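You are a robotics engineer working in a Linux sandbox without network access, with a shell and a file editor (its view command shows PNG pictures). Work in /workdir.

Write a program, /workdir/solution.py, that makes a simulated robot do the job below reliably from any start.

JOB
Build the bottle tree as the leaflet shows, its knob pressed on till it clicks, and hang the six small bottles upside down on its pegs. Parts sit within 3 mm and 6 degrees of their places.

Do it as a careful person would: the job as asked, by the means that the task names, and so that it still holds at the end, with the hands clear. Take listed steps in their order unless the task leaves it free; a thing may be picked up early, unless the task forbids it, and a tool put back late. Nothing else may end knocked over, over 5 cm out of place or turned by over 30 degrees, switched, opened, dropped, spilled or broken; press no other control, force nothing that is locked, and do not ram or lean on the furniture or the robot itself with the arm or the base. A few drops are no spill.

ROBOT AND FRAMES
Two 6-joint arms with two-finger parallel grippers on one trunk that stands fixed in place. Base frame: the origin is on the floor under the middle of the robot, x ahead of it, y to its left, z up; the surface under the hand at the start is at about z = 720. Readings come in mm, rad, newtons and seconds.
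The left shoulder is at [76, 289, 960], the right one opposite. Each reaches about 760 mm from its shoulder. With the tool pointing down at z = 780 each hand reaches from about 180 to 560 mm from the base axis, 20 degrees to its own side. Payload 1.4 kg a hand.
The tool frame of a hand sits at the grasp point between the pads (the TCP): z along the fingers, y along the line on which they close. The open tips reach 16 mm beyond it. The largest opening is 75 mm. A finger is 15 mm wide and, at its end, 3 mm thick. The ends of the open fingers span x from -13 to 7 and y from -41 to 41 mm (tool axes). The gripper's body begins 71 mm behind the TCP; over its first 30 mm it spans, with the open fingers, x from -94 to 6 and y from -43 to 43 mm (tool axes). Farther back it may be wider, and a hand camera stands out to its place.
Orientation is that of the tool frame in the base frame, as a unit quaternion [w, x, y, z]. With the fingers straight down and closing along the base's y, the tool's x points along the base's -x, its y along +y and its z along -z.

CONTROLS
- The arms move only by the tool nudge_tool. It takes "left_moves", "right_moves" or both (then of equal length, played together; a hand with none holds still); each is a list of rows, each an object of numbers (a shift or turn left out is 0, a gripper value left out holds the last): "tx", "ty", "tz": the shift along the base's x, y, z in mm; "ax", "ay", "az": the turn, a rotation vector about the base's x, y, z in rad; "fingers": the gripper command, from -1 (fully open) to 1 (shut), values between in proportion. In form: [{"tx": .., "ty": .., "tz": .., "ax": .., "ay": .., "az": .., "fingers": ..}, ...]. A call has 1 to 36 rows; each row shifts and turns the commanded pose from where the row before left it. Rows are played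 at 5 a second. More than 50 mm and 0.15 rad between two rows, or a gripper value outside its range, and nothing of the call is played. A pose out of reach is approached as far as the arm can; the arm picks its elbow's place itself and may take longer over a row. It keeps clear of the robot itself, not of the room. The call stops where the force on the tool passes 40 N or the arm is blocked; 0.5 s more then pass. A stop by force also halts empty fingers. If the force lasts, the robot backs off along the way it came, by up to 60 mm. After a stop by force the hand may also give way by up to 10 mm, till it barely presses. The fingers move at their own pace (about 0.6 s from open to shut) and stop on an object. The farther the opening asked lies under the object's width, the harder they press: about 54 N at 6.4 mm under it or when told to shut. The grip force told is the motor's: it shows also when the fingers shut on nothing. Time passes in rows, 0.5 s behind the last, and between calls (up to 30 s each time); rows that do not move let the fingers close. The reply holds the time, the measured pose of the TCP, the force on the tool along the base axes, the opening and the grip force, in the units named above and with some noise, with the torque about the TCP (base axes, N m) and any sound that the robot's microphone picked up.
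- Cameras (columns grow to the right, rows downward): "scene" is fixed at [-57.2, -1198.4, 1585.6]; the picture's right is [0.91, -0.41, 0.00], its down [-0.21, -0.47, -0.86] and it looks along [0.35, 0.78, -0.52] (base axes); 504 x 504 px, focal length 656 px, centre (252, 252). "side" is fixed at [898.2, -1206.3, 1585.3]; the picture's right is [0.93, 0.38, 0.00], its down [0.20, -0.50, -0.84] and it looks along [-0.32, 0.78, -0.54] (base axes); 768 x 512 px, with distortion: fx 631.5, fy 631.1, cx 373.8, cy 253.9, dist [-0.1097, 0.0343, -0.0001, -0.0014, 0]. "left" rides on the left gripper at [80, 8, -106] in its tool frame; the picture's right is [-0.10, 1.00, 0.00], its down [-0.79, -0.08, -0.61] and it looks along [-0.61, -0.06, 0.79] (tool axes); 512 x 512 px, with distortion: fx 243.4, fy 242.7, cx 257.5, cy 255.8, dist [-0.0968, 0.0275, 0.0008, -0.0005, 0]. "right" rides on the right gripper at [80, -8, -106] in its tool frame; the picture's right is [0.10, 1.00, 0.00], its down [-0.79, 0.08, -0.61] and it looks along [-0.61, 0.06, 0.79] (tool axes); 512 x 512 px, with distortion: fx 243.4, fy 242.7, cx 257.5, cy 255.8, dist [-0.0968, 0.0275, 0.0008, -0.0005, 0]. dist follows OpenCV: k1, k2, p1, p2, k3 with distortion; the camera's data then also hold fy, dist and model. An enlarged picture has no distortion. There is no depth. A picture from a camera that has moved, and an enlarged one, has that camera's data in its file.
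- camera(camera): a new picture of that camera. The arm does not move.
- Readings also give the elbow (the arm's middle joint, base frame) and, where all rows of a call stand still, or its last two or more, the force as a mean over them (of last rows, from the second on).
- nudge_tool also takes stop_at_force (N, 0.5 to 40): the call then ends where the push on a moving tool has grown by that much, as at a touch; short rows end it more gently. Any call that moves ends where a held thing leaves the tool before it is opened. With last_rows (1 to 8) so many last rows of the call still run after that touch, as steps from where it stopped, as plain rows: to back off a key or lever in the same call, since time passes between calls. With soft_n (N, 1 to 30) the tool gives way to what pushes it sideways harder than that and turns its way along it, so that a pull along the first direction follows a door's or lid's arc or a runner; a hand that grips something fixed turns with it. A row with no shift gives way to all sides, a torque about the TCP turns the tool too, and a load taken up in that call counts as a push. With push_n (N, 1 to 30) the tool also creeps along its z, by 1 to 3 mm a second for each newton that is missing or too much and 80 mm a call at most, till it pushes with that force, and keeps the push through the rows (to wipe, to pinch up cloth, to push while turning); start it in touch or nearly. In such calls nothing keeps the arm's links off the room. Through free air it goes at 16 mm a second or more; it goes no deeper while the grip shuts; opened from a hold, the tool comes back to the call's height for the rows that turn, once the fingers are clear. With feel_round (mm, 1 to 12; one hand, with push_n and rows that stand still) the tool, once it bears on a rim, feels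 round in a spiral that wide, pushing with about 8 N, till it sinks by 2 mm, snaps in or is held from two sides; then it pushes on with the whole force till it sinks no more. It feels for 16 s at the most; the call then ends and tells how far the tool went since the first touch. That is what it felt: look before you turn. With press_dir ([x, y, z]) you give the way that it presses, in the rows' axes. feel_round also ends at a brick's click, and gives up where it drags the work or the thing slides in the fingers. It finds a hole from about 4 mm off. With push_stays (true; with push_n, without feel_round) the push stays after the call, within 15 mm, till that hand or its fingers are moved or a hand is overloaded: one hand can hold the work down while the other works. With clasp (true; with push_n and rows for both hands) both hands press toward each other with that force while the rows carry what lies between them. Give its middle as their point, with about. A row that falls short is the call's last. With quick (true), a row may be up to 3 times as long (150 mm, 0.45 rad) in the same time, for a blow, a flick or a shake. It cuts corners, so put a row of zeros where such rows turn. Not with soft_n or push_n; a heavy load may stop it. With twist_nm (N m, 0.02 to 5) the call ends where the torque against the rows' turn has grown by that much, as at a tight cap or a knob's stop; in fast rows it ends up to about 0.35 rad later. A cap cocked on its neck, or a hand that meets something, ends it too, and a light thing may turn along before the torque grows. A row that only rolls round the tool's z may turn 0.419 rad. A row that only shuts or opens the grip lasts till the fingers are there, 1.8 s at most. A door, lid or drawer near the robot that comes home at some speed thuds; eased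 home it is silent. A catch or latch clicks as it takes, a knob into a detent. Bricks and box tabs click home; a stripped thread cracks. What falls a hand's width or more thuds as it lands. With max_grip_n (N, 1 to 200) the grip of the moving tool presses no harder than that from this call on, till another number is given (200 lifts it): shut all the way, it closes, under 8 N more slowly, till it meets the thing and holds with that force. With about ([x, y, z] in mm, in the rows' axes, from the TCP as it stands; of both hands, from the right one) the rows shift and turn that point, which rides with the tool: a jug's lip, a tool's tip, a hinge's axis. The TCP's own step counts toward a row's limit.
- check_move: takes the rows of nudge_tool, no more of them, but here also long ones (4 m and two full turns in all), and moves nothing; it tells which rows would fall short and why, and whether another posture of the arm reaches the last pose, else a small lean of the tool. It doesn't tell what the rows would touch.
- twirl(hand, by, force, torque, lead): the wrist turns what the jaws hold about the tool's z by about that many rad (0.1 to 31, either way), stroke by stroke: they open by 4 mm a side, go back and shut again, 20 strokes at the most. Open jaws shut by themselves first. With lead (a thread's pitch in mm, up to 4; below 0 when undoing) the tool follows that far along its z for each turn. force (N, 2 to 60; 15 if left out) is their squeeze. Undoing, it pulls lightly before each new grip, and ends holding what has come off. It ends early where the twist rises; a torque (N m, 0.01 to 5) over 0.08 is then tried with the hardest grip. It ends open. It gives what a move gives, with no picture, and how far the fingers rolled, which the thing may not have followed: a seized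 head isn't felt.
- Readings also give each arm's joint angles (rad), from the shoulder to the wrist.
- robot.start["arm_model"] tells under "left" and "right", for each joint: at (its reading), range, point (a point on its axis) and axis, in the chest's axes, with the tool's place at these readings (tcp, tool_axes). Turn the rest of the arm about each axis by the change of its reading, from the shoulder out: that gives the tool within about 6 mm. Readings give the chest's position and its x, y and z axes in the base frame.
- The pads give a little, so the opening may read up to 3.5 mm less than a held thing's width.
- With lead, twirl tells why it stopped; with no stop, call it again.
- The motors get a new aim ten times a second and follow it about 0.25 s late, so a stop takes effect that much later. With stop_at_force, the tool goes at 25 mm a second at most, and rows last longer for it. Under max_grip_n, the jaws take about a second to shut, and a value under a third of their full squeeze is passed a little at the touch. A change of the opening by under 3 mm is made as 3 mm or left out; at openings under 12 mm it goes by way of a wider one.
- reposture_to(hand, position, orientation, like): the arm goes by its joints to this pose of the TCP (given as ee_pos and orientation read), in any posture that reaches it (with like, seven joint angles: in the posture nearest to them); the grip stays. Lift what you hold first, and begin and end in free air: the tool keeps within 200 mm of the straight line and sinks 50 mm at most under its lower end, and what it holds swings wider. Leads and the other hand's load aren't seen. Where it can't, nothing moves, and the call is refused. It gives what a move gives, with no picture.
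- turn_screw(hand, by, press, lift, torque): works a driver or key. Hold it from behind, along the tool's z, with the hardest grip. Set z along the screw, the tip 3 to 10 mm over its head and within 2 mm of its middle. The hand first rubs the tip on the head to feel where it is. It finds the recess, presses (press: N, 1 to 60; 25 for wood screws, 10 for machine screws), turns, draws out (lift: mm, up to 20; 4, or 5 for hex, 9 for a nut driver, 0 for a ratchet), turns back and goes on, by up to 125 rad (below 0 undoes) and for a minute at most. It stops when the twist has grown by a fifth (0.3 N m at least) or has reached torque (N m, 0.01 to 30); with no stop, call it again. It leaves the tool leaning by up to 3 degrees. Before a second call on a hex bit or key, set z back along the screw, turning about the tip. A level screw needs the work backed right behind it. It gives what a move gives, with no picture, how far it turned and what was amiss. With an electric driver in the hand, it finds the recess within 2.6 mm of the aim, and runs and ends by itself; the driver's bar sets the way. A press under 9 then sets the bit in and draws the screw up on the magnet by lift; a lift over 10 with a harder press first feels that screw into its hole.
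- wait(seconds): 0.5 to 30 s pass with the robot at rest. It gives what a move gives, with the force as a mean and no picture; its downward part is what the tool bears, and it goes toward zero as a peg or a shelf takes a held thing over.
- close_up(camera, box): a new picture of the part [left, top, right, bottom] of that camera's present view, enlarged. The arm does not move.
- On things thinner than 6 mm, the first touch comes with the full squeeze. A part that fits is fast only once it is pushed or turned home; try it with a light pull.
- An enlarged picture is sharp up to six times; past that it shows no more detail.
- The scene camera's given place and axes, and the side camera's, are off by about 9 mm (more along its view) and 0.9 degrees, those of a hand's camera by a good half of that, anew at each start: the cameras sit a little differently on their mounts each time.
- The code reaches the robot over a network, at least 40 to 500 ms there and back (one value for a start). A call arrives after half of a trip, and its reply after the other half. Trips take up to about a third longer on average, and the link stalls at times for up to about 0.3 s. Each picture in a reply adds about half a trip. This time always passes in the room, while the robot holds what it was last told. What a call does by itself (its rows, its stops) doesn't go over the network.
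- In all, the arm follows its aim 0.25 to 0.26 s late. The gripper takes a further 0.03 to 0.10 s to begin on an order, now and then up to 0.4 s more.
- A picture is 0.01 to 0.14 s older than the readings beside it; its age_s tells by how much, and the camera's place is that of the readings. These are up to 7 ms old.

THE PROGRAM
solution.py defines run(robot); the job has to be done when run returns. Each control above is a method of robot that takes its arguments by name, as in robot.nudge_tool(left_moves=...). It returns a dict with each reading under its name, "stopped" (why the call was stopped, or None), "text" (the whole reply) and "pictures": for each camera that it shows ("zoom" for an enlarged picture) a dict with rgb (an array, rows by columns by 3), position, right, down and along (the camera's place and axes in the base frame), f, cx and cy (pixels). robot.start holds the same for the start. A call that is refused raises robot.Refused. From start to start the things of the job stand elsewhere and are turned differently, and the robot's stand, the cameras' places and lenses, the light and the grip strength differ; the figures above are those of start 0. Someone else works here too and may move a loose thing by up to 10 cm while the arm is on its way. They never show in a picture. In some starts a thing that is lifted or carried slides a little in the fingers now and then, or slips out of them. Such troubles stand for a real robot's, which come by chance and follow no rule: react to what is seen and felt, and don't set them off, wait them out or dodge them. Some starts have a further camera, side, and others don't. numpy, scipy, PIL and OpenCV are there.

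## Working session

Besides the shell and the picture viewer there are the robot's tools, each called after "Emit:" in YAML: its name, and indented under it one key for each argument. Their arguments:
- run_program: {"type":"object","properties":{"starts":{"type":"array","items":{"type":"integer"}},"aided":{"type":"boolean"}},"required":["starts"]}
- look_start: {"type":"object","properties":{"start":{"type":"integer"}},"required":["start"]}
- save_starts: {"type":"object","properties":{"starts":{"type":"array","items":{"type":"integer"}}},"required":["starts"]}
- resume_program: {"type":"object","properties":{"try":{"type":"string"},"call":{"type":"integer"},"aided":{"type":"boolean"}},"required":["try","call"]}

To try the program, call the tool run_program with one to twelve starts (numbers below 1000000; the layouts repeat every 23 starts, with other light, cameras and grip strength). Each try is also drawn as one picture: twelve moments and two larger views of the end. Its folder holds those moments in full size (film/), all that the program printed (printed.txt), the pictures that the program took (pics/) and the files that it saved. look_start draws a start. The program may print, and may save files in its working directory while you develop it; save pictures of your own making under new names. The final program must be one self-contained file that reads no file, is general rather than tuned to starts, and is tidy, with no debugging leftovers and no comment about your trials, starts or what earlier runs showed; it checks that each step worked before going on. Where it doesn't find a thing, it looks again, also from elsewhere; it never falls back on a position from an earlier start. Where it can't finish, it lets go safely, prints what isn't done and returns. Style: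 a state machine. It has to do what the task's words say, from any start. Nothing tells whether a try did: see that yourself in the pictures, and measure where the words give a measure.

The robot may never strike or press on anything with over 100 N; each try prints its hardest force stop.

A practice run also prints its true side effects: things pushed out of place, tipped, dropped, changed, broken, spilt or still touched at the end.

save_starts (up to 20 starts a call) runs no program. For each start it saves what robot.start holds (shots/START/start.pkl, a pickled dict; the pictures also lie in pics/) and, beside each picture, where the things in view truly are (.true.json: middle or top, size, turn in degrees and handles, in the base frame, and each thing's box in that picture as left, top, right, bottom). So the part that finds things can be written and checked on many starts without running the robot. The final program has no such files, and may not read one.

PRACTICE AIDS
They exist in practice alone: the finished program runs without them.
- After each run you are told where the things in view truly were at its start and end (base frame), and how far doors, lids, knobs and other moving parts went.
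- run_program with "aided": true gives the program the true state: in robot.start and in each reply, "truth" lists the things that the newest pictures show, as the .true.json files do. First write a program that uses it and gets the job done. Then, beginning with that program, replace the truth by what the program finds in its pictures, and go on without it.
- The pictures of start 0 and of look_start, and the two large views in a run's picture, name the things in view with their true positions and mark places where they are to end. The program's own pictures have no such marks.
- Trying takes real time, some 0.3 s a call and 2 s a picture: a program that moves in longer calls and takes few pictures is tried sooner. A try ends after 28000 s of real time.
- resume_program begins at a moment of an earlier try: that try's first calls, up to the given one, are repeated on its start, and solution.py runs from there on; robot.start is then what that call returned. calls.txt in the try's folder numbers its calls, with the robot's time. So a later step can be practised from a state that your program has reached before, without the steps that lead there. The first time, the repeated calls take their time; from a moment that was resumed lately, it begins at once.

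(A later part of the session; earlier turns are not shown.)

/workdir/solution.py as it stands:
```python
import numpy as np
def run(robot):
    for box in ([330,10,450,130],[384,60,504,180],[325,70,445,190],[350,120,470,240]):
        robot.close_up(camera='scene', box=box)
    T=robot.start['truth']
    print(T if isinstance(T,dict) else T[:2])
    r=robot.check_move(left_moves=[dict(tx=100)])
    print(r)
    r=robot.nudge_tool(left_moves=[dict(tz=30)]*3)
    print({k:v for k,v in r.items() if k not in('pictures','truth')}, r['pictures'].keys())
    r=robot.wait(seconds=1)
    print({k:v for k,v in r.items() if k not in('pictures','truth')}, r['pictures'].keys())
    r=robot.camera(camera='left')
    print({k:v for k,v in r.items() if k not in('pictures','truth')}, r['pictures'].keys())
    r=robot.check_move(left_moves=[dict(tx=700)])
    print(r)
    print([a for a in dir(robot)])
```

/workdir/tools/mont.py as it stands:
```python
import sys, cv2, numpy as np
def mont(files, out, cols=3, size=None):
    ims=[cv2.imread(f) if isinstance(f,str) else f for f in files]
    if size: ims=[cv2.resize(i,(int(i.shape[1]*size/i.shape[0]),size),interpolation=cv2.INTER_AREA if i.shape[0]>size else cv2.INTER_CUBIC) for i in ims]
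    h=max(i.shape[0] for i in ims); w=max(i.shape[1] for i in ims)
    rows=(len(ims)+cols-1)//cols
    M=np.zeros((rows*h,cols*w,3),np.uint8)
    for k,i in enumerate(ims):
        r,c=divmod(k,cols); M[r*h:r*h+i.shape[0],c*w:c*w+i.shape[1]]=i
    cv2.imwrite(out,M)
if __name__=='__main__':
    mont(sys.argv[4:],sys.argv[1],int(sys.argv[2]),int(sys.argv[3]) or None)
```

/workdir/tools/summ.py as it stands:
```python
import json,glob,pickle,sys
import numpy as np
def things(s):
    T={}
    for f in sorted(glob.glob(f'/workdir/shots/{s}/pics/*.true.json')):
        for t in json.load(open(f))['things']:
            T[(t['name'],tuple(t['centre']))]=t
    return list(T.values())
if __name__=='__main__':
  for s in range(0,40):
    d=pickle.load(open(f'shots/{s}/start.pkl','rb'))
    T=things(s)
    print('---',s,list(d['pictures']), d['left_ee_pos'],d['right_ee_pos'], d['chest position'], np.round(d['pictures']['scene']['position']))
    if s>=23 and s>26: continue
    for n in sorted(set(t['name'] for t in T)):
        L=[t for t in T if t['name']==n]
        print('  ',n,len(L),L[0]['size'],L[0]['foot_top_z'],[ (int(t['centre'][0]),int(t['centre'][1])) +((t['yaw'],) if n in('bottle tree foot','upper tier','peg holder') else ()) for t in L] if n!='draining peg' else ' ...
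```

```bash
cd /workdir; cut -c1-1800 runs/005_start11/printed.txt | sed -n 2,6p | sed "s/'truth.*//" ; ls runs/005_start11/pics; python3 tools/mont.py tmp/m1.png 2 800 runs/005_start11/pics/*zoom*.png
```

```text
{'stopped': None, 'text': 'every row is in reach', 'every row is in reach': '', 
{'stopped': None, 'text': "t: 3.1\nleft_ee_pos: [291.8, 417.2, 1023.4]\nleft_orientation: [-0.008, -0.01, 1.0, 0.009]\nleft_wrist_force: [-3.0, -1.4, -3.4]\nleft_wrist_torque: [0.04, -0.08, 0.02]\nleft_gripper_width: 75.0\nleft_grip_force: 0.1\nleft_joint angles: [-0.393, 0.126, 0.0, 1.52, 1.503, 1.592, -0.374]\nleft_elbow: [108.9, 319.9, 1222.1]\nleft hand out of reach, approached as far as the arm can: row 3 (row 3: joint 4 at its end (1 is at the shoulder); short by 19.0 mm and 0.0 rad)\nright_ee_pos: [273.1, -575.2, 958.3]\nright_orientation: [0.007, 0.008, 1.0, -0.009]\nright_wrist_force: [0.5, -0.3, 0.0]\nright_wrist_torque: [-0.02, 0.01, 0.0]\nright_gripper_width: 75.0\nright_grip_force: 0.0\nright_joint angles: [-0.82, 0.387, 0.0, 1.443, 1.288, 1.573, -0.805]\nright_elbow: [142.0, -386.8, 1203.9]\nleft joints allow a turn about the tool's z of: [1.745, -2.618]\nchest position: [0.1, 0.1, 960.0]\nchest axes: [[1.0, 0.0, 0.0], [0.0, 1.0, 0.0], [0.0, 0.0, 1.0]]", 't': 3.1, 'left_ee_pos': [291.8, 417.2, 1023.4], 'left_orientation': [-0.008, -0.01, 1.0, 0.009], 'left_wrist_force': [-3.0, -1.4, -3.4], 'left_wrist_torque': [0.04, -0.08, 0.02], 'left_gripper_width': 75.0, 'left_grip_force': 0.1, 'left_joint angles': [-0.393, 0.126, 0.0, 1.52, 1.503, 1.592, -0.374], 'left_elbow': [108.9, 319.9, 1222.1], 'left hand out of reach, approached as far as the arm can': 'row 3 (row 3: joint 4 at its end (1 is at the shoulder); short by 19.0 mm and 0.0 rad)', 'right_ee_pos': [273.1, -575.2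, 958.3], 'right_orientation': [0.007, 0.008, 1.0, -0.009], 'right_wrist_force': [0.5, -0.3, 0.0], 'right_wrist_torque': [-0.02, 0.01, 0.0], 'right_gripper_width': 75.0, 'right_grip_force': 0.0, 'right_joint angles': [-0.82, 0.387, 0.0, 1.443, 1.288, 1.573, -0.805], 'right_elbow': [142.0, -386.8
{'stopped': None, 'text': 't: 4.9\nleft_ee_pos: [289.7, 416.3, 1023.7]\nleft_orientation: [-0.012, -0.01, 1.0, 0.007]\nleft_wrist_force: [-3.1, -1.5, -2.9]\nleft_mean force: [-3.15, -1.48, -3.11]\nleft_wrist_torque: [0.08, -0.09, 0.01]\nleft_gripper_width: 75.0\nleft_grip_force: 0.1\nleft_joint angles: [-0.393, 0.126, 0.0, 1.52, 1.513, 1.592, -0.374]\nleft_elbow: [108.9, 319.9, 1222.1]\nright_ee_pos: [273.1, -575.2, 958.3]\nright_orientation: [0.007, 0.008, 1.0, -0.009]\nright_wrist_force: [0.3, 0.3, -0.7]\nright_mean force: [-0.06, -0.19, -0.18]\nright_wrist_torque: [-0.01, 0.01, -0.01]\nright_gripper_width: 75.0\nright_grip_force: 0.0\nright_joint angles: [-0.82, 0.387, 0.0, 1.443, 1.288, 1.573, -0.805]\nright_elbow: [142.0, -386.8, 1203.9]\nchest position: [0.1, 0.1, 960.0]\nchest axes: [[1.0, 0.0, 0.0], [0.0, 1.0, 0.0], [0.0, 0.0, 1.0]]', 't': 4.9, 'left_ee_pos': [289.7, 416.3, 1023.7], 'left_orientation': [-0.012, -0.01, 1.0, 0.007], 'left_wrist_force': [-3.1, -1.5, -2.9], 'left_mean force': [-3.15, -1.48, -3.11], 'left_wrist_torque': [0.08, -0.09, 0.01], 'left_gripper_width': 75.0, 'left_grip_force': 0.1, 'left_joint angles': [-0.393, 0.126, 0.0, 1.52, 1.513, 1.592, -0.374], 'left_elbow': [108.9, 319.9, 1222.1], 'right_ee_pos': [273.1, -575.2, 958.3], 'right_orientation': [0.007, 0.008, 1.0, -0.009], 'right_wrist_force': [0.3, 0.3, -0.7], 'right_mean force': [-0.06, -0.19, -0.18], 'right_wrist_torque': [-0.01, 0.01, -0.01], 'right_gripper_width': 75.0, 'right_grip_force': 0.0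, 'right_joint angles': [-0.82, 0.387, 0.0, 1.443, 1.288, 1.573, -0.805], 'right_elbow': [142.0, -386.8, 1203.9], 'chest position': [0.1, 0.1, 960.0], 'chest axes': [[1.0, 0.0, 0.0], [0.0, 1.0, 0.0], [0.0, 0.0, 1.0]]} dict_keys([])
{'stopped': None, 'text': 'taken', 'taken': ''} dict_keys(['left'])
{'stopped': None, 'text': 'left hand would fall short: row 1 (row 1: joint 4 at its end (1 is at the shoulder); short by 680.0 mm and 0.0 rad; no clear posture reaches the last pose from here)', 'left hand would fall short': 'row 1 (row 1: joint 4 at its end (1 is at the shoulder); short by 680.0 mm and 0.0 rad; no clear posture reaches the last pose from here)', 
000_left.json
000_left.png
000_right.json
000_right.png
000_scene.json
000_scene.png
000_side.json
000_side.png
001_zoom.json
001_zoom.png
002_zoom.json
002_zoom.png
003_zoom.json
003_zoom.png
004_zoom.json
004_zoom.png
008_left.json
008_left.png
```

View /workdir/tmp/m1.png

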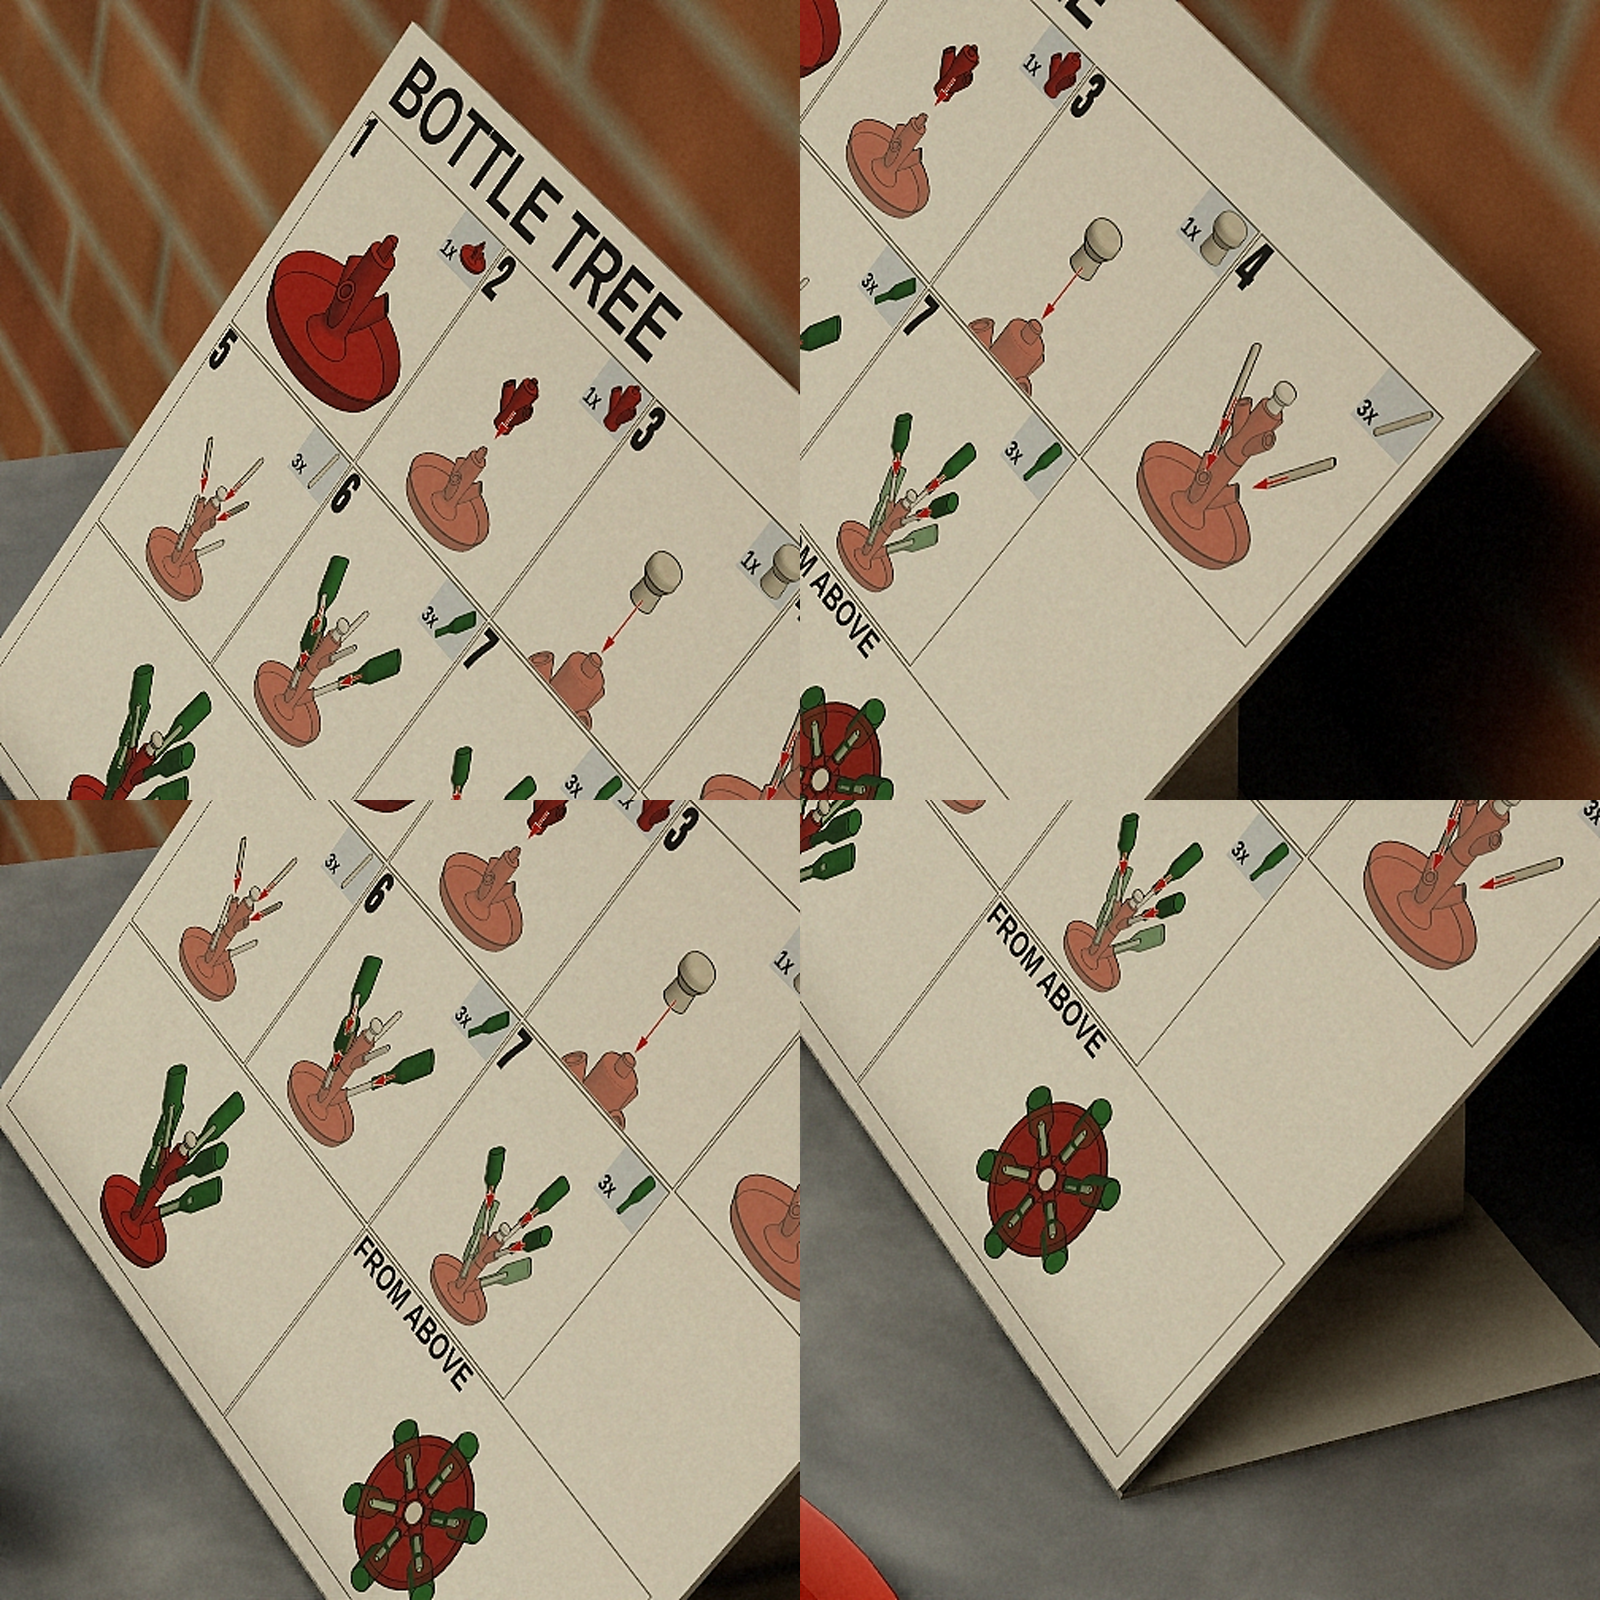

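```bash
cd /workdir
python3 - <<'E'
import pickle, numpy as np
from scipy.spatial.transform import Rotation as Ro
np.set_printoptions(precision=3,suppress=True,linewidth=150)
def moved(m,q):
    P=np.array(m['point']);A=np.array(m['axis']);t=np.array(m['tcp']);R=np.array(m['tool_axes'])
    P=P.copy();A=A.copy()
    for i in range(7):
        if i==2: continue
        Q=Ro.from_rotvec(A[i]/np.linalg.norm(A[i])*(q[i]-m['at'][i])).as_matrix()
        P[i+1:]=(P[i+1:]-P[i])@Q.T+P[i]; A[i+1:]=A[i+1:]@Q.T; t=Q@(t-P[i])+P[i]; R=R@Q.T
    return P,A,t,R
for h in('left','right'):
    Ps=[];ts=[];Rs=[];As=[]
    for s in range(40):
        d=pickle.load(open(f'shots/{s}/start.pkl','rb'))
        P,A,t,R=moved(d['arm_model'][h],[0,0,0,np.pi/2,0,np.pi/2,0])
        Ps.append(P);ts.append(t);Rs.append(R);As.append(A)
    print(h,np.mean(Ps,0),np.std(Ps,0).max(),np.mean(As,0),np.mean(ts,0),np.std(ts,0),np.mean(Rs,0),sep='\n')
    print(d['arm_model'][h]['range'])
for s in range(6):
    d=pickle.load(open(f'shots/{s}/start.pkl','rb'))
    for h in('left','right'):
        p=d['pictures'][h];w,x,y,z=d[h+'_orientation'];R=Ro.from_quat([x,y,z,w]).as_matrix()
        print(s,h,R.T@(p['position']-d[h+'_ee_pos']),R.T@p['right'],R.T@p['along'],p['f'],p['cx'],p['cy'],p.get('dist'),p['rgb'].shape)
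    print([(c,d['pictures'][c]['f'],d['pictures'][c].get('dist'),d['pictures'][c]['rgb'].shape) for c in('scene','side')])
E
```

```text
left
[[ 60.    300.    -40.9  ]
 [ 80.001 299.966  -0.   ]
 [ 80.001 299.966  -0.   ]
 [ 80.008 299.978 263.996]
 [325.    299.972 324.002]
 [399.001 299.999 363.498]
 [434.308 300.004 324.013]]
0.05290178006951173
[[ 0.  0. -1.]
 [-0.  1.  0.]
 [ 0.  0.  0.]
 [-0.  1.  0.]
 [-0.  1.  0.]
 [-0. -0.  1.]
 [-1. -0. -0.]]
[565.302 300.001 280.   ]
[0.058 0.042 0.06 ]
[[ 0.  0. -1.]
 [-0.  1.  0.]
 [ 1.  0.  0.]]
[[-2.58309, 3.01942], [-1.53589, 2.05949], [0.0, 0.0], [0.03491, 3.05433], [-1.53589, 1.53589], [0.03491, 3.10669], [-2.05949, 2.05949]]
right
[[  60.    -300.     -40.9  ]
 [  80.003 -299.978   -0.   ]
 [  80.003 -299.978   -0.   ]
 [  79.996 -299.974  264.001]
 [ 324.999 -299.971  324.001]
 [ 399.005 -299.994  363.501]
 [ 434.297 -300.002  323.998]]
0.050636539632491845
[[ 0.  0.  1.]
 [ 0.  1.  0.]
 [ 0.  0.  0.]
 [ 0.  1.  0.]
 [ 0.  1. -0.]
 [-0. -0. -1.]
 [ 1.  0. -0.]]
[ 565.302 -299.997  280.005]
[0.049 0.048 0.062]
[[-0.  0. -1.]
 [-0.  1.  0.]
 [ 1.  0. -0.]]
[[-2.58309, 3.01942], [-1.53589, 2.05949], [0.0, 0.0], [0.03491, 3.05433], [-1.53589, 1.53589], [0.03491, 3.10669], [-2.05949, 2.05949]]
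0 left [  79.534    8.6   -106.   ] [-0.099  0.995  0.002] [-0.611 -0.062  0.789] 243.4 257.5 255.8 [-0.097  0.028  0.001 -0.001  0.   ] (512, 512, 3)
0 right [  78.892   -8.386 -105.423] [0.096 0.995 0.002] [-0.611  0.058  0.79 ] 243.4 257.5 255.8 [-0.097  0.028  0.001 -0.001  0.   ] (512, 512, 3)
[('scene', 655.6, None, (504, 504, 3)), ('side', 631.5, array([-0.11 ,  0.034, -0.   , -0.001,  0.   ]), (512, 768, 3))]
1 left [  79.472    8.501 -106.14 ] [-0.097  0.995 -0.   ] [-0.608 -0.059  0.792] 243.4 257.5 255.8 [-0.097  0.028  0.001 -0.001  0.   ] (512, 512, 3)
1 right [  78.841   -8.575 -105.249] [0.098 0.995 0.001] [-0.608  0.059  0.792] 243.4 257.5 255.8 [-0.097  0.028  0.001 -0.001  0.   ] (512, 512, 3)
[('scene', 443.1, None, (504, 504, 3)), ('side', 545.4, array([-0.11 ,  0.034, -0.   , -0.001,  0.   ]), (512, 768, 3))]
2 left [  79.135    8.791 -106.169] [-0.099  0.995 -0.001] [-0.609 -0.06   0.791] 243.4 257.5 255.8 [-0.097  0.028  0.001 -0.001  0.   ] (512, 512, 3)
2 right [  79.425   -8.863 -105.31 ] [ 0.098  0.995 -0.   ] [-0.609  0.06   0.791] 243.4 257.5 255.8 [-0.097  0.028  0.001 -0.001  0.   ] (512, 512, 3)
[('scene', 555.6, None, (504, 504, 3)), ('side', 631.5, array([-0.11 ,  0.034, -0.   , -0.001,  0.   ]), (512, 768, 3))]
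3 left [  79.318    8.922 -106.378] [-0.096  0.995 -0.001] [-0.61  -0.058  0.79 ] 243.4 257.5 255.8 [-0.097  0.028  0.001 -0.001  0.   ] (512, 512, 3)
3 right [  79.256   -8.731 -105.085] [ 0.097  0.995 -0.001] [-0.611  0.06   0.79 ] 243.4 257.5 255.8 [-0.097  0.028  0.001 -0.001  0.   ] (512, 512, 3)
[('scene', 493.5, None, (504, 504, 3)), ('side', 631.5, array([-0.11 ,  0.034, -0.   , -0.001,  0.   ]), (512, 768, 3))]
4 left [  79.652    8.655 -106.019] [-0.097  0.995 -0.002] [-0.611 -0.059  0.79 ] 243.4 257.5 255.8 [-0.097  0.028  0.001 -0.001  0.   ] (512, 512, 3)
4 right [  78.952   -8.6   -105.424] [0.096 0.995 0.001] [-0.61   0.058  0.791] 243.4 257.5 255.8 [-0.097  0.028  0.001 -0.001  0.   ] (512, 512, 3)
[('scene', 692.4, None, (504, 504, 3)), ('side', 581.7, array([-0.11 ,  0.034, -0.   , -0.001,  0.   ]), (512, 768, 3))]
5 left [  79.35     8.577 -106.156] [-0.097  0.995 -0.   ] [-0.609 -0.059  0.791] 243.4 257.5 255.8 [-0.097  0.028  0.001 -0.001  0.   ] (512, 512, 3)
5 right [  78.905   -8.593 -105.07 ] [ 0.098  0.995 -0.   ] [-0.609  0.06   0.791] 243.4 257.5 255.8 [-0.097  0.028  0.001 -0.001  0.   ] (512, 512, 3)
[('scene', 692.4, None, (504, 504, 3)), ('side', 631.5, array([-0.11 ,  0.034, -0.   , -0.001,  0.   ]), (512, 768, 3))]
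```

```bash
cd /workdir; mkdir -p dev; cat > dev/kin.py <<'E'
import numpy as np
from scipy.spatial.transform import Rotation

SIDE = {'left': 1.0, 'right': -1.0}
HOME_AXES = np.array([[0., 0, 1], [0, 1, 0], [-1, 0, 0]])
UPPER, FORE, FORE_BEND, WRIST_LINK = 264.0, np.hypot(245, 60), np.arctan2(60, 245), 74.0
WRIST_TO_TCP = np.array([44.0, 0, 166.3])
LOW = np.array([-2.58, -1.535, -1.535, -1.535, -1.535, -2.059])
HIGH = np.array([2.58, 2.059, 1.483, 1.535, 1.535, 2.059])
UP = np.array([0., 0, 1])

def unit(v):
    v = np.asarray(v, float)
    return v / np.maximum(np.linalg.norm(v, axis=-1, keepdims=True), 1e-12)

def turn(v):
    return Rotation.from_rotvec(v).as_matrix()

def turn_of(R):
    return Rotation.from_matrix(R).as_rotvec()

def about(k, a):
    a = np.asarray(a, float)
    R = np.zeros(a.shape + (3, 3))
    i, j = (k + 1) % 3, (k + 2) % 3
    R[..., k, k] = 1
    R[..., i, i] = R[..., j, j] = np.cos(a)
    R[..., j, i] = np.sin(a)
    R[..., i, j] = -np.sin(a)
    return R

def pose(R=None, p=(0, 0, 0)):
    p = np.asarray(p, float)
    R = np.eye(3) if R is None else np.asarray(R)
    T = np.zeros(np.broadcast_shapes(R.shape[:-2], p.shape[:-1]) + (4, 4))
    T[..., :3, :3], T[..., :3, 3], T[..., 3, 3] = R, p, 1
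    return T

def inv(T):
    R = np.swapaxes(T[..., :3, :3], -1, -2)
    return pose(R, -(R @ T[..., :3, 3:])[..., 0])

def carry(T, X):
    return np.asarray(X) @ np.swapaxes(T[..., :3, :3], -1, -2) + (T[..., None, :3, 3] if T.ndim > 2 else T[:3, 3])

def frames(hand, q):
    """Frames of upper arm, forearm, wrist link, yaw link and tool for joint angles q."""
    q = np.asarray(q, float)
    def step(T, p, k, a):
        return T @ pose(about(k, a), p)
    base = pose(about(2, q[..., 0]), [60, 300 * SIDE[hand], 960])
    upper = step(base, [20, 0, 0], 1, q[..., 1])
    fore = step(upper, [0, 0, UPPER], 1, q[..., 2])
    wrist = step(fore, [245, 0, 60], 1, q[..., 3])
    yaw = step(wrist, [WRIST_LINK, 0, 0], 2, q[..., 4])
    tool = step(yaw, [0, 0, 0], 0, q[..., 5]) @ pose(HOME_AXES, HOME_AXES @ WRIST_TO_TCP)
    return upper, fore, wrist, yaw, tool

def forward(hand, q):
    return frames(hand, q)[-1]

def inverse(hand, T):
    """Joint angles for tool poses T, and how far (rad) each is inside the limits."""
    R = T[..., :3, :3]
    w = T[..., :3, 3] - R @ WRIST_TO_TCP - [60, 300 * SIDE[hand], 960]
    q0 = np.arctan2(w[..., 1], w[..., 0])
    M = about(2, -q0) @ R @ HOME_AXES.T
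    q4 = np.arcsin(np.clip(M[..., 1, 0], -1, 1))
    pitch = np.arctan2(-M[..., 2, 0], M[..., 0, 0])
    q5 = np.arctan2(-M[..., 1, 2], M[..., 1, 1])
    r = np.hypot(w[..., 0], w[..., 1]) - 20 - WRIST_LINK * np.cos(pitch)
    z = w[..., 2] + WRIST_LINK * np.sin(pitch)
    c = (r * r + z * z - UPPER ** 2 - FORE ** 2) / (2 * UPPER * FORE)
    bend = np.arccos(np.clip(c, -1, 1))
    q1 = np.arctan2(r, z) - np.arctan2(FORE * np.sin(bend), UPPER + FORE * np.cos(bend))
    q2 = bend - np.pi / 2 + FORE_BEND
    q = np.stack([q0, q1, q2, pitch - q1 - q2, q4, q5], -1)
    room = np.minimum(np.minimum(q - LOW, HIGH - q).min(-1), np.where(c < 1, bend - 0.25, -0.25 - c + 1))
    return q, room

def joints_of(hand, reading):
    a, s = reading[hand + '_joint angles'], SIDE[hand]
    return np.array([-s * a[0], a[1], a[3] - np.pi / 2, a[4], s * (a[5] - np.pi / 2), -s * a[6]])

def pose_of(hand, reading):
    w, x, y, z = reading[hand + '_orientation']
    return pose(Rotation.from_quat([x, y, z, w]).as_matrix(), reading[hand + '_ee_pos'])
E
python3 - <<'E'
import sys; sys.path.insert(0,'dev')
from kin import *
import pickle
np.set_printoptions(precision=3,suppress=True,linewidth=150)
for s in range(5):
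    d=pickle.load(open(f'shots/{s}/start.pkl','rb'))
    for h in SIDE:
        q=joints_of(h,d);T=pose_of(h,d);F=forward(h,q)
        print(F[:3,3]-T[:3,3],turn_of(F[:3,:3]@T[:3,:3].T),inverse(h,T)[0]-q,inverse(h,T)[1])
E
```

```text
[-0.336  0.244 -0.107] [ 0.     0.001 -0.001] [-0.     0.001 -0.002  0.     0.    -0.001] 0.24480714827174754
[-0.001  0.08  -0.227] [-0.001  0.     0.   ] [-0.001 -0.001 -0.     0.     0.001 -0.001] 0.1209015409573595
[-0.102  0.351  0.374] [ 0.002 -0.001  0.002] [-0.001  0.002 -0.     0.001 -0.001  0.001] 0.28338996244091375
[-0.189  0.028  0.053] [-0.001  0.    -0.002] [-0.     0.001 -0.001  0.     0.001 -0.002] 0.23094780177225127
[ 0.124  0.34  -0.3  ] [0.001 0.001 0.002] [-0.    -0.002  0.001  0.001 -0.001  0.001] 0.2864634018357557
[ 0.04  -0.046  0.18 ] [-0.001  0.     0.002] [-0.001  0.     0.    -0.     0.001  0.001] 0.16127287028699988
[ 0.142 -0.014 -0.02 ] [-0.  0.  0.] [-0. -0.  0.  0.  0. -0.] 0.12476615030098404
[-0.55   0.261 -0.34 ] [0.001 0.002 0.   ] [ 0.     0.001 -0.002 -0.     0.     0.   ] 0.2920158505093089
[-0.001  0.148  0.417] [ 0.002 -0.003  0.   ] [ 0.001  0.002 -0.     0.    -0.003  0.001] 0.270959146675505
[0.124 0.088 0.25 ] [-0.001 -0.001 -0.001] [-0.001 -0.     0.002 -0.001  0.001 -0.002] 0.036861250697153514
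```

```bash
cd /workdir; cat > dev/exp1.py <<'E'
import pickle
np.set_printoptions(precision=3,suppress=True,linewidth=170)
LOG=[]
class Arm:
    def __init__(s,robot,hand):
        s.robot,s.hand=robot,hand; s.r=robot.start; s.cmd=pose_of(hand,s.r)
        p=s.r['pictures'][hand]
        s.mount=inv(s.cmd)@pose(np.stack([p['right'],p['down'],p['along']],1),p['position'])
    def play(s,Ts,**kw):
        rows=[];c=s.cmd
        for T in Ts:
            d=T[:3,3]-c[:3,3];w=turn_of(T[:3,:3]@c[:3,:3].T);c=T
            rows.append(dict(zip(['tx','ty','tz','ax','ay','az'],map(float,[*d,*w]))))
        for i in range(0,len(rows),36):
            s.r=s.robot.nudge_tool(**{s.hand+'_moves':rows[i:i+36]},**kw)
        s.cmd=c
        q=joints_of(s.hand,s.r);qc=inverse(s.hand,c)[0];M=pose_of(s.hand,s.r)
        print(s.hand,'t',s.r['t'],s.r['stopped'],'err',M[:3,3]-c[:3,3],'dq',(q-qc)*1000,'F',s.r[s.hand+'_wrist_force'],[k for k in s.r if 'reach' in k])
        LOG.append((s.hand,c,{k:v for k,v in s.r.items() if k!='pictures'}))
    def go(s,T,hold=0):
        q0=inverse(s.hand,s.cmd)[0];q1=inverse(s.hand,T)[0]
        n=2
        while True:
            u=np.linspace(0,1,n+1);u=u*u*(3-2*u)
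            Ts=forward(s.hand,q0+u[:,None]*(q1-q0))
            if np.linalg.norm(np.diff(Ts[:,:3,3],axis=0),axis=1).max()<45 and np.linalg.norm(turn_of(Ts[1:,:3,:3]@np.swapaxes(Ts[:-1,:3,:3],1,2)),axis=1).max()<.14: break
            n+=1
        s.play(list(Ts[1:])+[T]*hold)
    def view(s,target,az,el,dist):
        az,el=np.radians([az,el]);a=-np.array([np.cos(az)*np.cos(el),np.sin(az)*np.cos(el),np.sin(el)])
        best=None
        for roll in np.radians(np.arange(0,360,10)):
          for up in np.radians([10,20,30]):
            x=unit(np.cross(a,UP));y=np.cross(a,x)
            C=pose(np.stack([x,y,a],1)@about(2,roll)@about(0,-up),np.array(target)-dist*a)
            T=C@inv(s.mount);q,room=inverse(s.hand,T)
            if T[2,3]<905 or T[2,2]>0.3: continue
            sc=min(room,.3)-.03*np.abs(q-inverse(s.hand,s.cmd)[0]).sum()
            if room>0.03 and(best is None or sc>best[0]): best=(sc,T)
        if best is None: print('no view',target,az,el);return False
        s.go(best[1]);s.r=s.robot.wait(seconds=.5);return True
    def shot(s,target,rad,full=True):
        C=inv(pose_of(s.hand,s.r)@s.mount);X=carry(C,target)
        u=X[:2]/X[2];u=u*(1-.0968*u@u+.0275*(u@u)**2)*243+256;r=max(43,243*rad/X[2])
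        u=np.clip(u,r,512-r)
        if full:
            p=s.robot.camera(camera=s.hand)['pictures'][s.hand];LOG.append(('pic',s.hand,p,{k:v for k,v in s.r.items() if k!='pictures'}))
        p=s.robot.close_up(camera=s.hand,box=[float(v) for v in(u[0]-r,u[1]-r,u[0]+r,u[1]+r)])['pictures']['zoom'];LOG.append(('pic',s.hand,p,{k:v for k,v in s.r.items() if k!='pictures'}))
def run(robot):
    L,R=Arm(robot,'left'),Arm(robot,'right')
    tree=[453,-14,790];tier=[487,266,770];knob=[532,381,740];pegs=[326,213,790]
    R.go(forward('right',[-.3,.2,-.1,1.2,0,0]))
    for az,el,d in[(180,50,280),(140,45,280),(110,50,280),(150,75,280),(200,35,330),(130,85,260)]:
        if L.view(tree,az,el,d): L.shot(tree,75)
    for az,el,d in[(180,45,260),(130,60,260),(220,55,260),(170,85,260)]:
        if L.view(tier,az,el,d): L.shot(tier,70)
    for az,el,d in[(180,45,280),(180,80,280)]:
        if L.view(knob,az,el,d): L.shot(knob,30)
    if L.view(pegs,150,70,280): L.shot(pegs,100)
    L.go(forward('left',[.3,.2,-.1,1.2,0,0]))
    for az,el,d in[(200,45,280),(240,50,280)]:
        if R.view(tree,az,el,d): R.shot(tree,75)
    b=[466,-332,820]
    for az,el,d in[(180,35,280),(150,60,260),(180,88,240)]:
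        if R.view(b,az,el,d): R.shot(b,80 if el<80 else 30)
    T=forward('left',[-.5,.3,-.1,.7,0,0]);L.go(T,2)
    for ax in range(3):
        for d in(10,1,1,1,1,-1,-1,-1,-1,-1,-1,-1,-1,-1,-1,-4):
            T=pose(None,np.eye(3)[ax]*d)@T;print(ax,d,end=' ');L.play([T])
    pickle.dump(LOG,open('log.pkl','wb'))
E
cat dev/kin.py dev/exp1.py > solution.py
```

```text
(no output)
```

Emit:
run_program:
  starts: [4]

```text
start 4: the program ran to its end; ended at 149 s after 119 calls; force stops 0; side effects: none; picture: runs/006_start4/film.png
truly, at the start (base frame, mm): bottle tree foot middle [453.0, -14.0, 785.0], turned -179.0 degrees; upper tier middle [487.0, 266.0, 768.0], turned 165.0 degrees; draining peg middle [306.0, 266.0, 785.0], turned -95.0 degrees; small sauce bottle middle [466.0, -332.0, 800.0], turned -110.0 degrees; draining peg middle [356.0, 261.0, 785.0], turned -95.0 degrees; small sauce bottle middle [765.0, -338.0, 800.0], turned 100.0 degrees; draining peg middle [301.0, 216.0, 785.0], turned -95.0 degrees; small sauce bottle middle [382.0, -416.0, 800.0], turned -43.0 degrees; draining peg middle [351.0, 211.0, 785.0], turned -95.0 degrees; small sauce bottle middle [588.0, -209.0, 800.0], turned 56.0 degrees; draining peg middle [297.0, 166.0, 785.0], turned -95.0 degrees; small sauce bottle middle [740.0, -215.0, 800.0], turned -85.0 degrees; draining peg middle [347.0, 161.0, 785.0], turned -95.0 degrees; small sauce bottle middle [486.0, -470.0, 800.0], turned 96.0 degrees; top knob middle [532.0, 381.0, 738.0], turned 101.0 degrees; peg holder middle [326.0, 213.0, 740.0], turned -95.0 degrees
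truly, at the end (base frame, mm): bottle tree foot middle [453.0, -14.0, 785.0], turned -179.0 degrees; upper tier middle [487.0, 266.0, 768.0], turned 165.0 degrees; draining peg middle [306.0, 266.0, 785.0], turned -95.0 degrees; small sauce bottle middle [466.0, -332.0, 800.0], turned -110.0 degrees; draining peg middle [356.0, 261.0, 785.0], turned -95.0 degrees; small sauce bottle middle [765.0, -338.0, 800.0], turned 100.0 degrees; draining peg middle [301.0, 216.0, 785.0], turned -95.0 degrees; small sauce bottle middle [382.0, -416.0, 800.0], turned -43.0 degrees; draining peg middle [351.0, 211.0, 785.0], turned -95.0 degrees; small sauce bottle middle [588.0, -209.0, 800.0], turned 56.0 degrees; draining peg middle [297.0, 166.0, 785.0], turned -95.0 degrees; small sauce bottle middle [740.0, -215.0, 800.0], turned -85.0 degrees; draining peg middle [347.0, 161.0, 785.0], turned -95.0 degrees; small sauce bottle middle [486.0, -470.0, 800.0], turned 96.0 degrees; top knob middle [532.0, 381.0, 738.0], turned 101.0 degrees; peg holder middle [326.0, 213.0, 740.0], turned -95.0 degrees
  13.936  7.927 -7.253] F [2.9, -0.8, -0.2] []
1 -1 left t 131.2 None err [ -1.341   3.714 -10.855] dq [ 3.609 18.368  3.389 13.402  6.528 -5.49 ] F [2.5, -1.5, 0.6] []
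1 -1 left t 132.1 None err [ -1.441   4.614 -10.855] dq [ 5.854 16.499  5.816 12.859  5.132 -5.731] F [2.5, -0.9, 0.4] []
1 -1 left t 133.0 None err [ -1.441   5.514 -10.855] dq [ 8.094 14.619  8.259 12.306  3.74  -3.977] F [1.1, 0.9, -0.9] []
1 -4 left t 134.0 None err [ -2.941   6.314 -11.055] dq [10.     7.    18.204 10.     0.204  3.   ] F [-0.3, 1.5, -2.4] []
2 10 left t 134.9 None err [ 2.459  3.314 -9.155] dq [ 10.      4.555  28.129 -26.481   0.204   3.   ] F [-1.9, 2.1, -3.3] []
2 1 left t 135.8 None err [ 1.659  3.814 -9.955] dq [ 10.      4.217  28.551 -21.564   0.204   3.   ] F [-2.7, 2.6, -3.4] []
2 1 left t 136.7 None err [ 1.759  3.614 -8.455] dq [  8.      3.862  23.996 -20.655   0.204   3.   ] F [-3.2, 3.4, -4.2] []
2 1 left t 137.6 None err [ 1.859  3.514 -8.355] dq [  8.      3.49   23.466 -21.753   0.204   3.   ] F [-2.1, 2.4, -3.2] []
2 1 left t 138.6 None err [ 1.959  3.514 -8.455] dq [  8.      3.1    24.961 -19.858   0.204   3.   ] F [-3.0, 2.7, -3.1] []
2 -1 left t 139.5 None err [ 1.759  3.414 -7.055] dq [  8.      3.49   18.466 -14.753   0.204   3.   ] F [-1.4, 1.8, -3.0] []
2 -1 left t 140.4 None err [ 1.759  3.514 -6.055] dq [  8.      3.862  13.996 -10.655   0.204   3.   ] F [-0.4, 1.2, -1.6] []
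2 -1 left t 141.3 None err [ 1.559  3.214 -4.955] dq [ 8.     4.217  9.551 -6.564  0.204  3.   ] F [1.3, 0.1, -0.4] []
2 -1 left t 142.2 None err [ 1.659  3.214 -4.055] dq [ 8.     4.555  5.129 -2.481  0.204  3.   ] F [0.6, 0.4, -0.8] []
2 -1 left t 143.1 None err [ 1.659  3.214 -3.055] dq [8.    4.875 0.732 1.596 0.204 3.   ] F [2.3, -0.4, 0.5] []
2 -1 left t 144.0 None err [ 1.659  3.214 -2.055] dq [ 8.     5.179 -3.642  5.666  0.204  3.   ] F [3.2, -0.6, 1.3] []
2 -1 left t 144.8 None err [ 1.559  3.014 -1.155] dq [ 6.     5.465 -7.991  9.73   0.204  3.   ] F [2.9, -0.1, 1.3] []
2 -1 left t 145.8 None err [ 1.559  3.014 -0.155] dq [  6.      5.734 -12.318  13.787   0.204   3.   ] F [4.4, -2.1, 2.6] []
2 -1 left t 146.6 None err [ 0.859  3.414 -0.155] dq [  6.      5.987 -13.621  17.838   0.204   3.   ] F [4.0, -0.5, 2.5] []
2 -1 left t 147.6 None err [ 0.459  3.214 -0.255] dq [  6.      6.223 -13.902  18.882   0.204   3.   ] F [4.2, -1.2, 2.9] []
2 -4 left t 148.4 None err [0.859 3.014 0.445] dq [  6.      7.    -16.796  21.      0.204   3.   ] F [4.2, -0.9, 3.0] []
```

```bash
cd /workdir; d=$(ls -d runs/* | tail -1); ls $d; cat $d/printed.txt
```

```text
calls.txt
film
film.png
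log.pkl
pics
printed.txt
solution.py
right t 2.4 None err [-6.83   3.988  4.634] dq [  3.    -20.      4.204  23.     -2.204  14.   ] F [-2.7, 1.9, -1.1] []
left t 4.3 None err [-8.668  9.659  2.453] dq [  9.087 -29.987  29.37   18.915 -13.936  29.967] F [-4.5, 5.3, -1.6] []
left t 9.1 None err [-0.985 -1.06   4.45 ] dq [ -7.329  -6.572  -7.493  11.846  16.148 -26.196] F [2.1, -2.6, 2.1] []
left t 13.3 None err [-2.274 -1.483  4.304] dq [ -0.398 -26.939  23.991 -23.346  -5.267 -27.715] F [-6.2, 4.5, -2.1] []
left t 18.1 None err [-1.316  2.412  3.928] dq [  9.367 -34.073  31.533 -24.533 -22.444 -19.005] F [-3.4, 7.8, -3.2] []
left t 26.8 None err [ 2.047 -2.088 -4.828] dq [  5.737  19.649 -11.738  -4.686 -11.028  14.457] F [2.3, -2.1, 0.9] []
left t 31.6 None err [-1.459  1.165  3.597] dq [ -3.991 -28.204  27.755 -22.368  20.804  18.315] F [-9.6, 2.4, -2.2] []
left t 36.7 None err [ 0.729 -4.048 -4.3  ] dq [ -3.256  32.084 -27.259  28.53  -15.507 -15.451] F [7.0, -0.2, -0.2] []
left t 44.6 None err [ -4.51    4.044 -11.345] dq [ 11.235  12.181  29.447 -24.263  -0.992 -19.376] F [-1.3, -0.1, -3.4] []
left t 54.2 None err [-3.807 -4.894 -0.212] dq [ -6.615 -16.93   20.581 -14.259 -15.427  23.513] F [-6.1, 0.8, -1.3] []
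left t 58.2 None err [-2.35  -0.884  2.241] dq [ -9.928 -28.494  26.51  -23.051  24.107  14.503] F [-6.3, -2.7, -1.1] []
no view [532, 381, 740] 3.141592653589793 0.7853981633974483
left t 67.1 None err [-1.332  1.761  5.045] dq [ 10.974 -29.305  27.901 -21.879 -16.207 -20.842] F [-10.0, 1.7, -1.2] []
left t 71.4 None err [ 5.273 -2.83  -4.012] dq [  6.778  23.04  -15.574 -11.606 -17.606  24.077] F [5.1, -2.0, 0.1] []
left t 76.3 None err [-4.63  -0.588 -5.166] dq [-9.     2.    16.204  6.    17.204 14.   ] F [-2.2, -2.0, -2.9] []
right t 79.8 None err [-1.028 -0.329 10.623] dq [ -4.056 -20.775 -12.317  21.194  18.086 -15.834] F [0.3, -0.9, 1.7] []
right t 84.2 None err [-1.223  1.071  4.357] dq [  7.448  -1.322 -12.855  14.273 -18.8    29.297] F [1.1, 2.4, 1.7] []
right t 89.3 None err [-0.707 -1.325 -1.099] dq [  8.932  17.342 -16.173  20.539 -20.13  -14.951] F [4.8, 0.9, 0.8] []
right t 95.8 None err [ -2.479   0.707 -11.938] dq [  8.927  19.077  16.704 -13.445 -16.978 -21.433] F [0.7, 0.4, -3.1] []
right t 99.5 None err [-0.117  0.127  0.594] dq [  7.499 -21.622  22.13  -27.538 -21.51  -15.702] F [-5.3, 2.8, -2.4] []
left t 104.8 None err [-8.041  7.114 -1.255] dq [  3.    -24.     26.204  17.      9.204  -2.   ] F [-5.1, 4.4, -2.8] []
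0 10 left t 105.7 None err [-7.841  4.014 -0.755] dq [ -3.842 -24.658  32.542   5.285  14.565  -9.276] F [-6.5, 2.7, -3.0] []
0 1 left t 106.6 None err [-6.241  3.014  1.245] dq [ -4.998 -23.273  24.413   4.022  15.283 -10.182] F [-6.9, 3.4, -3.4] []
0 1 left t 107.5 None err [-7.141  3.114  1.245] dq [ -6.149 -26.897  29.309   2.743  13.999 -11.084] F [-6.4, 2.2, -2.5] []
0 1 left t 108.4 None err [-6.641  2.214  2.145] dq [ -7.295 -27.531  26.232   1.446  14.711 -11.981] F [-7.4, 3.1, -2.7] []
0 1 left t 109.3 None err [-7.341  2.014  1.545] dq [ -6.436 -27.174  31.181   0.132  15.42  -12.875] F [-7.2, 3.2, -3.4] []
0 -1 left t 110.2 None err [-6.341  1.914  1.445] dq [ -5.295 -23.531  26.232   1.446  14.711 -11.981] F [-6.4, 2.6, -3.3] []
0 -1 left t 111.1 None err [-5.341  1.914  1.545] dq [ -6.149 -19.897  21.309   2.743  13.999 -11.084] F [-6.0, 1.9, -2.7] []
0 -1 left t 112.0 None err [-4.441  1.814  1.645] dq [ -4.998 -16.273  16.413   4.022  13.283 -10.182] F [-4.5, 3.5, -2.6] []
0 -1 left t 112.9 None err [-3.541  1.714  1.745] dq [ -3.842 -12.658  11.542   5.285  12.565  -9.276] F [-2.4, 1.4, -2.4] []
0 -1 left t 113.8 None err [-2.641  1.514  1.745] dq [ -2.681 -11.052   6.697   6.531  11.843  -8.367] F [-1.6, 1.0, -0.5] []
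0 -1 left t 114.7 None err [-1.641  1.614  1.845] dq [-1.515 -7.456  1.878  7.76  11.118 -7.454] F [-0.7, -0.4, 0.3] []
0 -1 left t 115.7 None err [-0.841  1.514  1.745] dq [-2.344 -3.869 -2.917  8.972 10.39  -6.536] F [0.3, -1.2, 0.9] []
0 -1 left t 116.7 None err [-0.041  1.314  1.845] dq [-1.168 -0.29  -7.686 10.168  9.659 -5.615] F [2.0, -1.1, 2.1] []
0 -1 left t 117.6 None err [0.159 1.114 1.045] dq [  0.014   3.279 -11.431  11.347   8.925  -4.689] F [2.8, -0.9, 2.6] []
0 -1 left t 118.5 None err [0.959 1.214 0.045] dq [  1.201   6.84  -12.152  12.51    8.187  -3.76 ] F [4.4, -2.3, 2.8] []
0 -4 left t 119.5 None err [ 1.059  2.214 -5.955] dq [  3.     21.    -13.796  17.      7.204  -2.   ] F [5.4, -2.2, 2.9] []
1 10 left t 120.4 None err [ -0.841  -2.886 -11.455] dq [-11.426  36.747 -18.147  22.481  17.143 -17.568] F [6.3, -3.5, 1.5] []
1 1 left t 121.3 None err [ -0.941  -3.086 -10.155] dq [-11.698  32.566 -17.489  21.978  17.555 -19.348] F [5.6, -4.1, 2.4] []
1 1 left t 122.2 None err [ -0.641  -2.986 -10.155] dq [ -9.975  34.376 -19.815  22.465  16.971 -19.132] F [6.0, -4.4, 3.5] []
1 1 left t 123.1 None err [ -0.541  -3.186 -10.055] dq [-11.258  33.176 -20.123  22.943  18.389 -20.921] F [5.6, -3.8, 2.8] []
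1 1 left t 124.0 None err [ -0.241  -1.986 -10.055] dq [ -7.546  32.965 -19.416  21.412  15.811 -19.714] F [6.7, -4.2, 3.1] []
1 -1 left t 124.9 None err [ -0.441  -0.886 -10.755] dq [ -5.258  31.176 -13.123  18.943  14.389 -17.921] F [7.0, -4.3, 2.1] []
1 -1 left t 125.8 None err [ -0.341   0.014 -10.755] dq [ -2.975  29.376 -10.815  16.465  12.971 -16.132] F [5.2, -3.5, 1.9] []
1 -1 left t 126.7 None err [ -0.441   0.814 -10.755] dq [ -2.698  27.566  -8.489  15.978  11.555 -14.348] F [5.8, -2.7, 1.5] []
1 -1 left t 127.6 None err [ -0.641   1.314 -10.655] dq [ -0.426  25.747  -6.147  15.481  10.143 -12.568] F [4.0, -2.9, 1.0] []
1 -1 left t 128.5 None err [ -0.741   1.714 -10.955] dq [ -0.159  23.917  -3.788  14.976  10.734 -10.792] F [2.8, -2.5, 0.8] []
1 -1 left t 129.4 None err [ -0.941   2.314 -10.955] dq [ 0.102 22.078 -1.413 14.461  9.329 -9.021] F [3.5, -1.2, -0.2] []
1 -1 left t 130.3 None err [ -1.241   2.914 -10.855] dq [ 2.358 20.228  0.98  13.936  7.927 -7.253] F [2.9, -0.8, -0.2] []
1 -1 left t 131.2 None err [ -1.341   3.714 -10.855] dq [ 3.609 18.368  3.389 13.402  6.528 -5.49 ] F [2.5, -1.5, 0.6] []
1 -1 left t 132.1 None err [ -1.441   4.614 -10.855] dq [ 5.854 16.499  5.816 12.859  5.132 -5.731] F [2.5, -0.9, 0.4] []
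1 -1 left t 133.0 None err [ -1.441   5.514 -10.855] dq [ 8.094 14.619  8.259 12.306  3.74  -3.977] F [1.1, 0.9, -0.9] []
1 -4 left t 134.0 None err [ -2.941   6.314 -11.055] dq [10.     7.    18.204 10.     0.204  3.   ] F [-0.3, 1.5, -2.4] []
2 10 left t 134.9 None err [ 2.459  3.314 -9.155] dq [ 10.      4.555  28.129 -26.481   0.204   3.   ] F [-1.9, 2.1, -3.3] []
2 1 left t 135.8 None err [ 1.659  3.814 -9.955] dq [ 10.      4.217  28.551 -21.564   0.204   3.   ] F [-2.7, 2.6, -3.4] []
2 1 left t 136.7 None err [ 1.759  3.614 -8.455] dq [  8.      3.862  23.996 -20.655   0.204   3.   ] F [-3.2, 3.4, -4.2] []
2 1 left t 137.6 None err [ 1.859  3.514 -8.355] dq [  8.      3.49   23.466 -21.753   0.204   3.   ] F [-2.1, 2.4, -3.2] []
2 1 left t 138.6 None err [ 1.959  3.514 -8.455] dq [  8.      3.1    24.961 -19.858   0.204   3.   ] F [-3.0, 2.7, -3.1] []
2 -1 left t 139.5 None err [ 1.759  3.414 -7.055] dq [  8.      3.49   18.466 -14.753   0.204   3.   ] F [-1.4, 1.8, -3.0] []
2 -1 left t 140.4 None err [ 1.759  3.514 -6.055] dq [  8.      3.862  13.996 -10.655   0.204   3.   ] F [-0.4, 1.2, -1.6] []
2 -1 left t 141.3 None err [ 1.559  3.214 -4.955] dq [ 8.     4.217  9.551 -6.564  0.204  3.   ] F [1.3, 0.1, -0.4] []
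2 -1 left t 142.2 None err [ 1.659  3.214 -4.055] dq [ 8.     4.555  5.129 -2.481  0.204  3.   ] F [0.6, 0.4, -0.8] []
2 -1 left t 143.1 None err [ 1.659  3.214 -3.055] dq [8.    4.875 0.732 1.596 0.204 3.   ] F [2.3, -0.4, 0.5] []
2 -1 left t 144.0 None err [ 1.659  3.214 -2.055] dq [ 8.     5.179 -3.642  5.666  0.204  3.   ] F [3.2, -0.6, 1.3] []
2 -1 left t 144.8 None err [ 1.559  3.014 -1.155] dq [ 6.     5.465 -7.991  9.73   0.204  3.   ] F [2.9, -0.1, 1.3] []
2 -1 left t 145.8 None err [ 1.559  3.014 -0.155] dq [  6.      5.734 -12.318  13.787   0.204   3.   ] F [4.4, -2.1, 2.6] []
2 -1 left t 146.6 None err [ 0.859  3.414 -0.155] dq [  6.      5.987 -13.621  17.838   0.204   3.   ] F [4.0, -0.5, 2.5] []
2 -1 left t 147.6 None err [ 0.459  3.214 -0.255] dq [  6.      6.223 -13.902  18.882   0.204   3.   ] F [4.2, -1.2, 2.9] []
2 -4 left t 148.4 None err [0.859 3.014 0.445] dq [  6.      7.    -16.796  21.      0.204   3.   ] F [4.2, -0.9, 3.0] []
```

```bash
cd /workdir; ls runs/006_start4/pics/*zoom*.png | wc -l; python3 tools/mont.py tmp/m1.png 5 400 runs/006_start4/pics/*zoom*.png;  python3 tools/mont.py tmp/m2.png 5 400 $(ls runs/006_start4/pics/*{left,right}*.png | sort)
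```

```text
17
```

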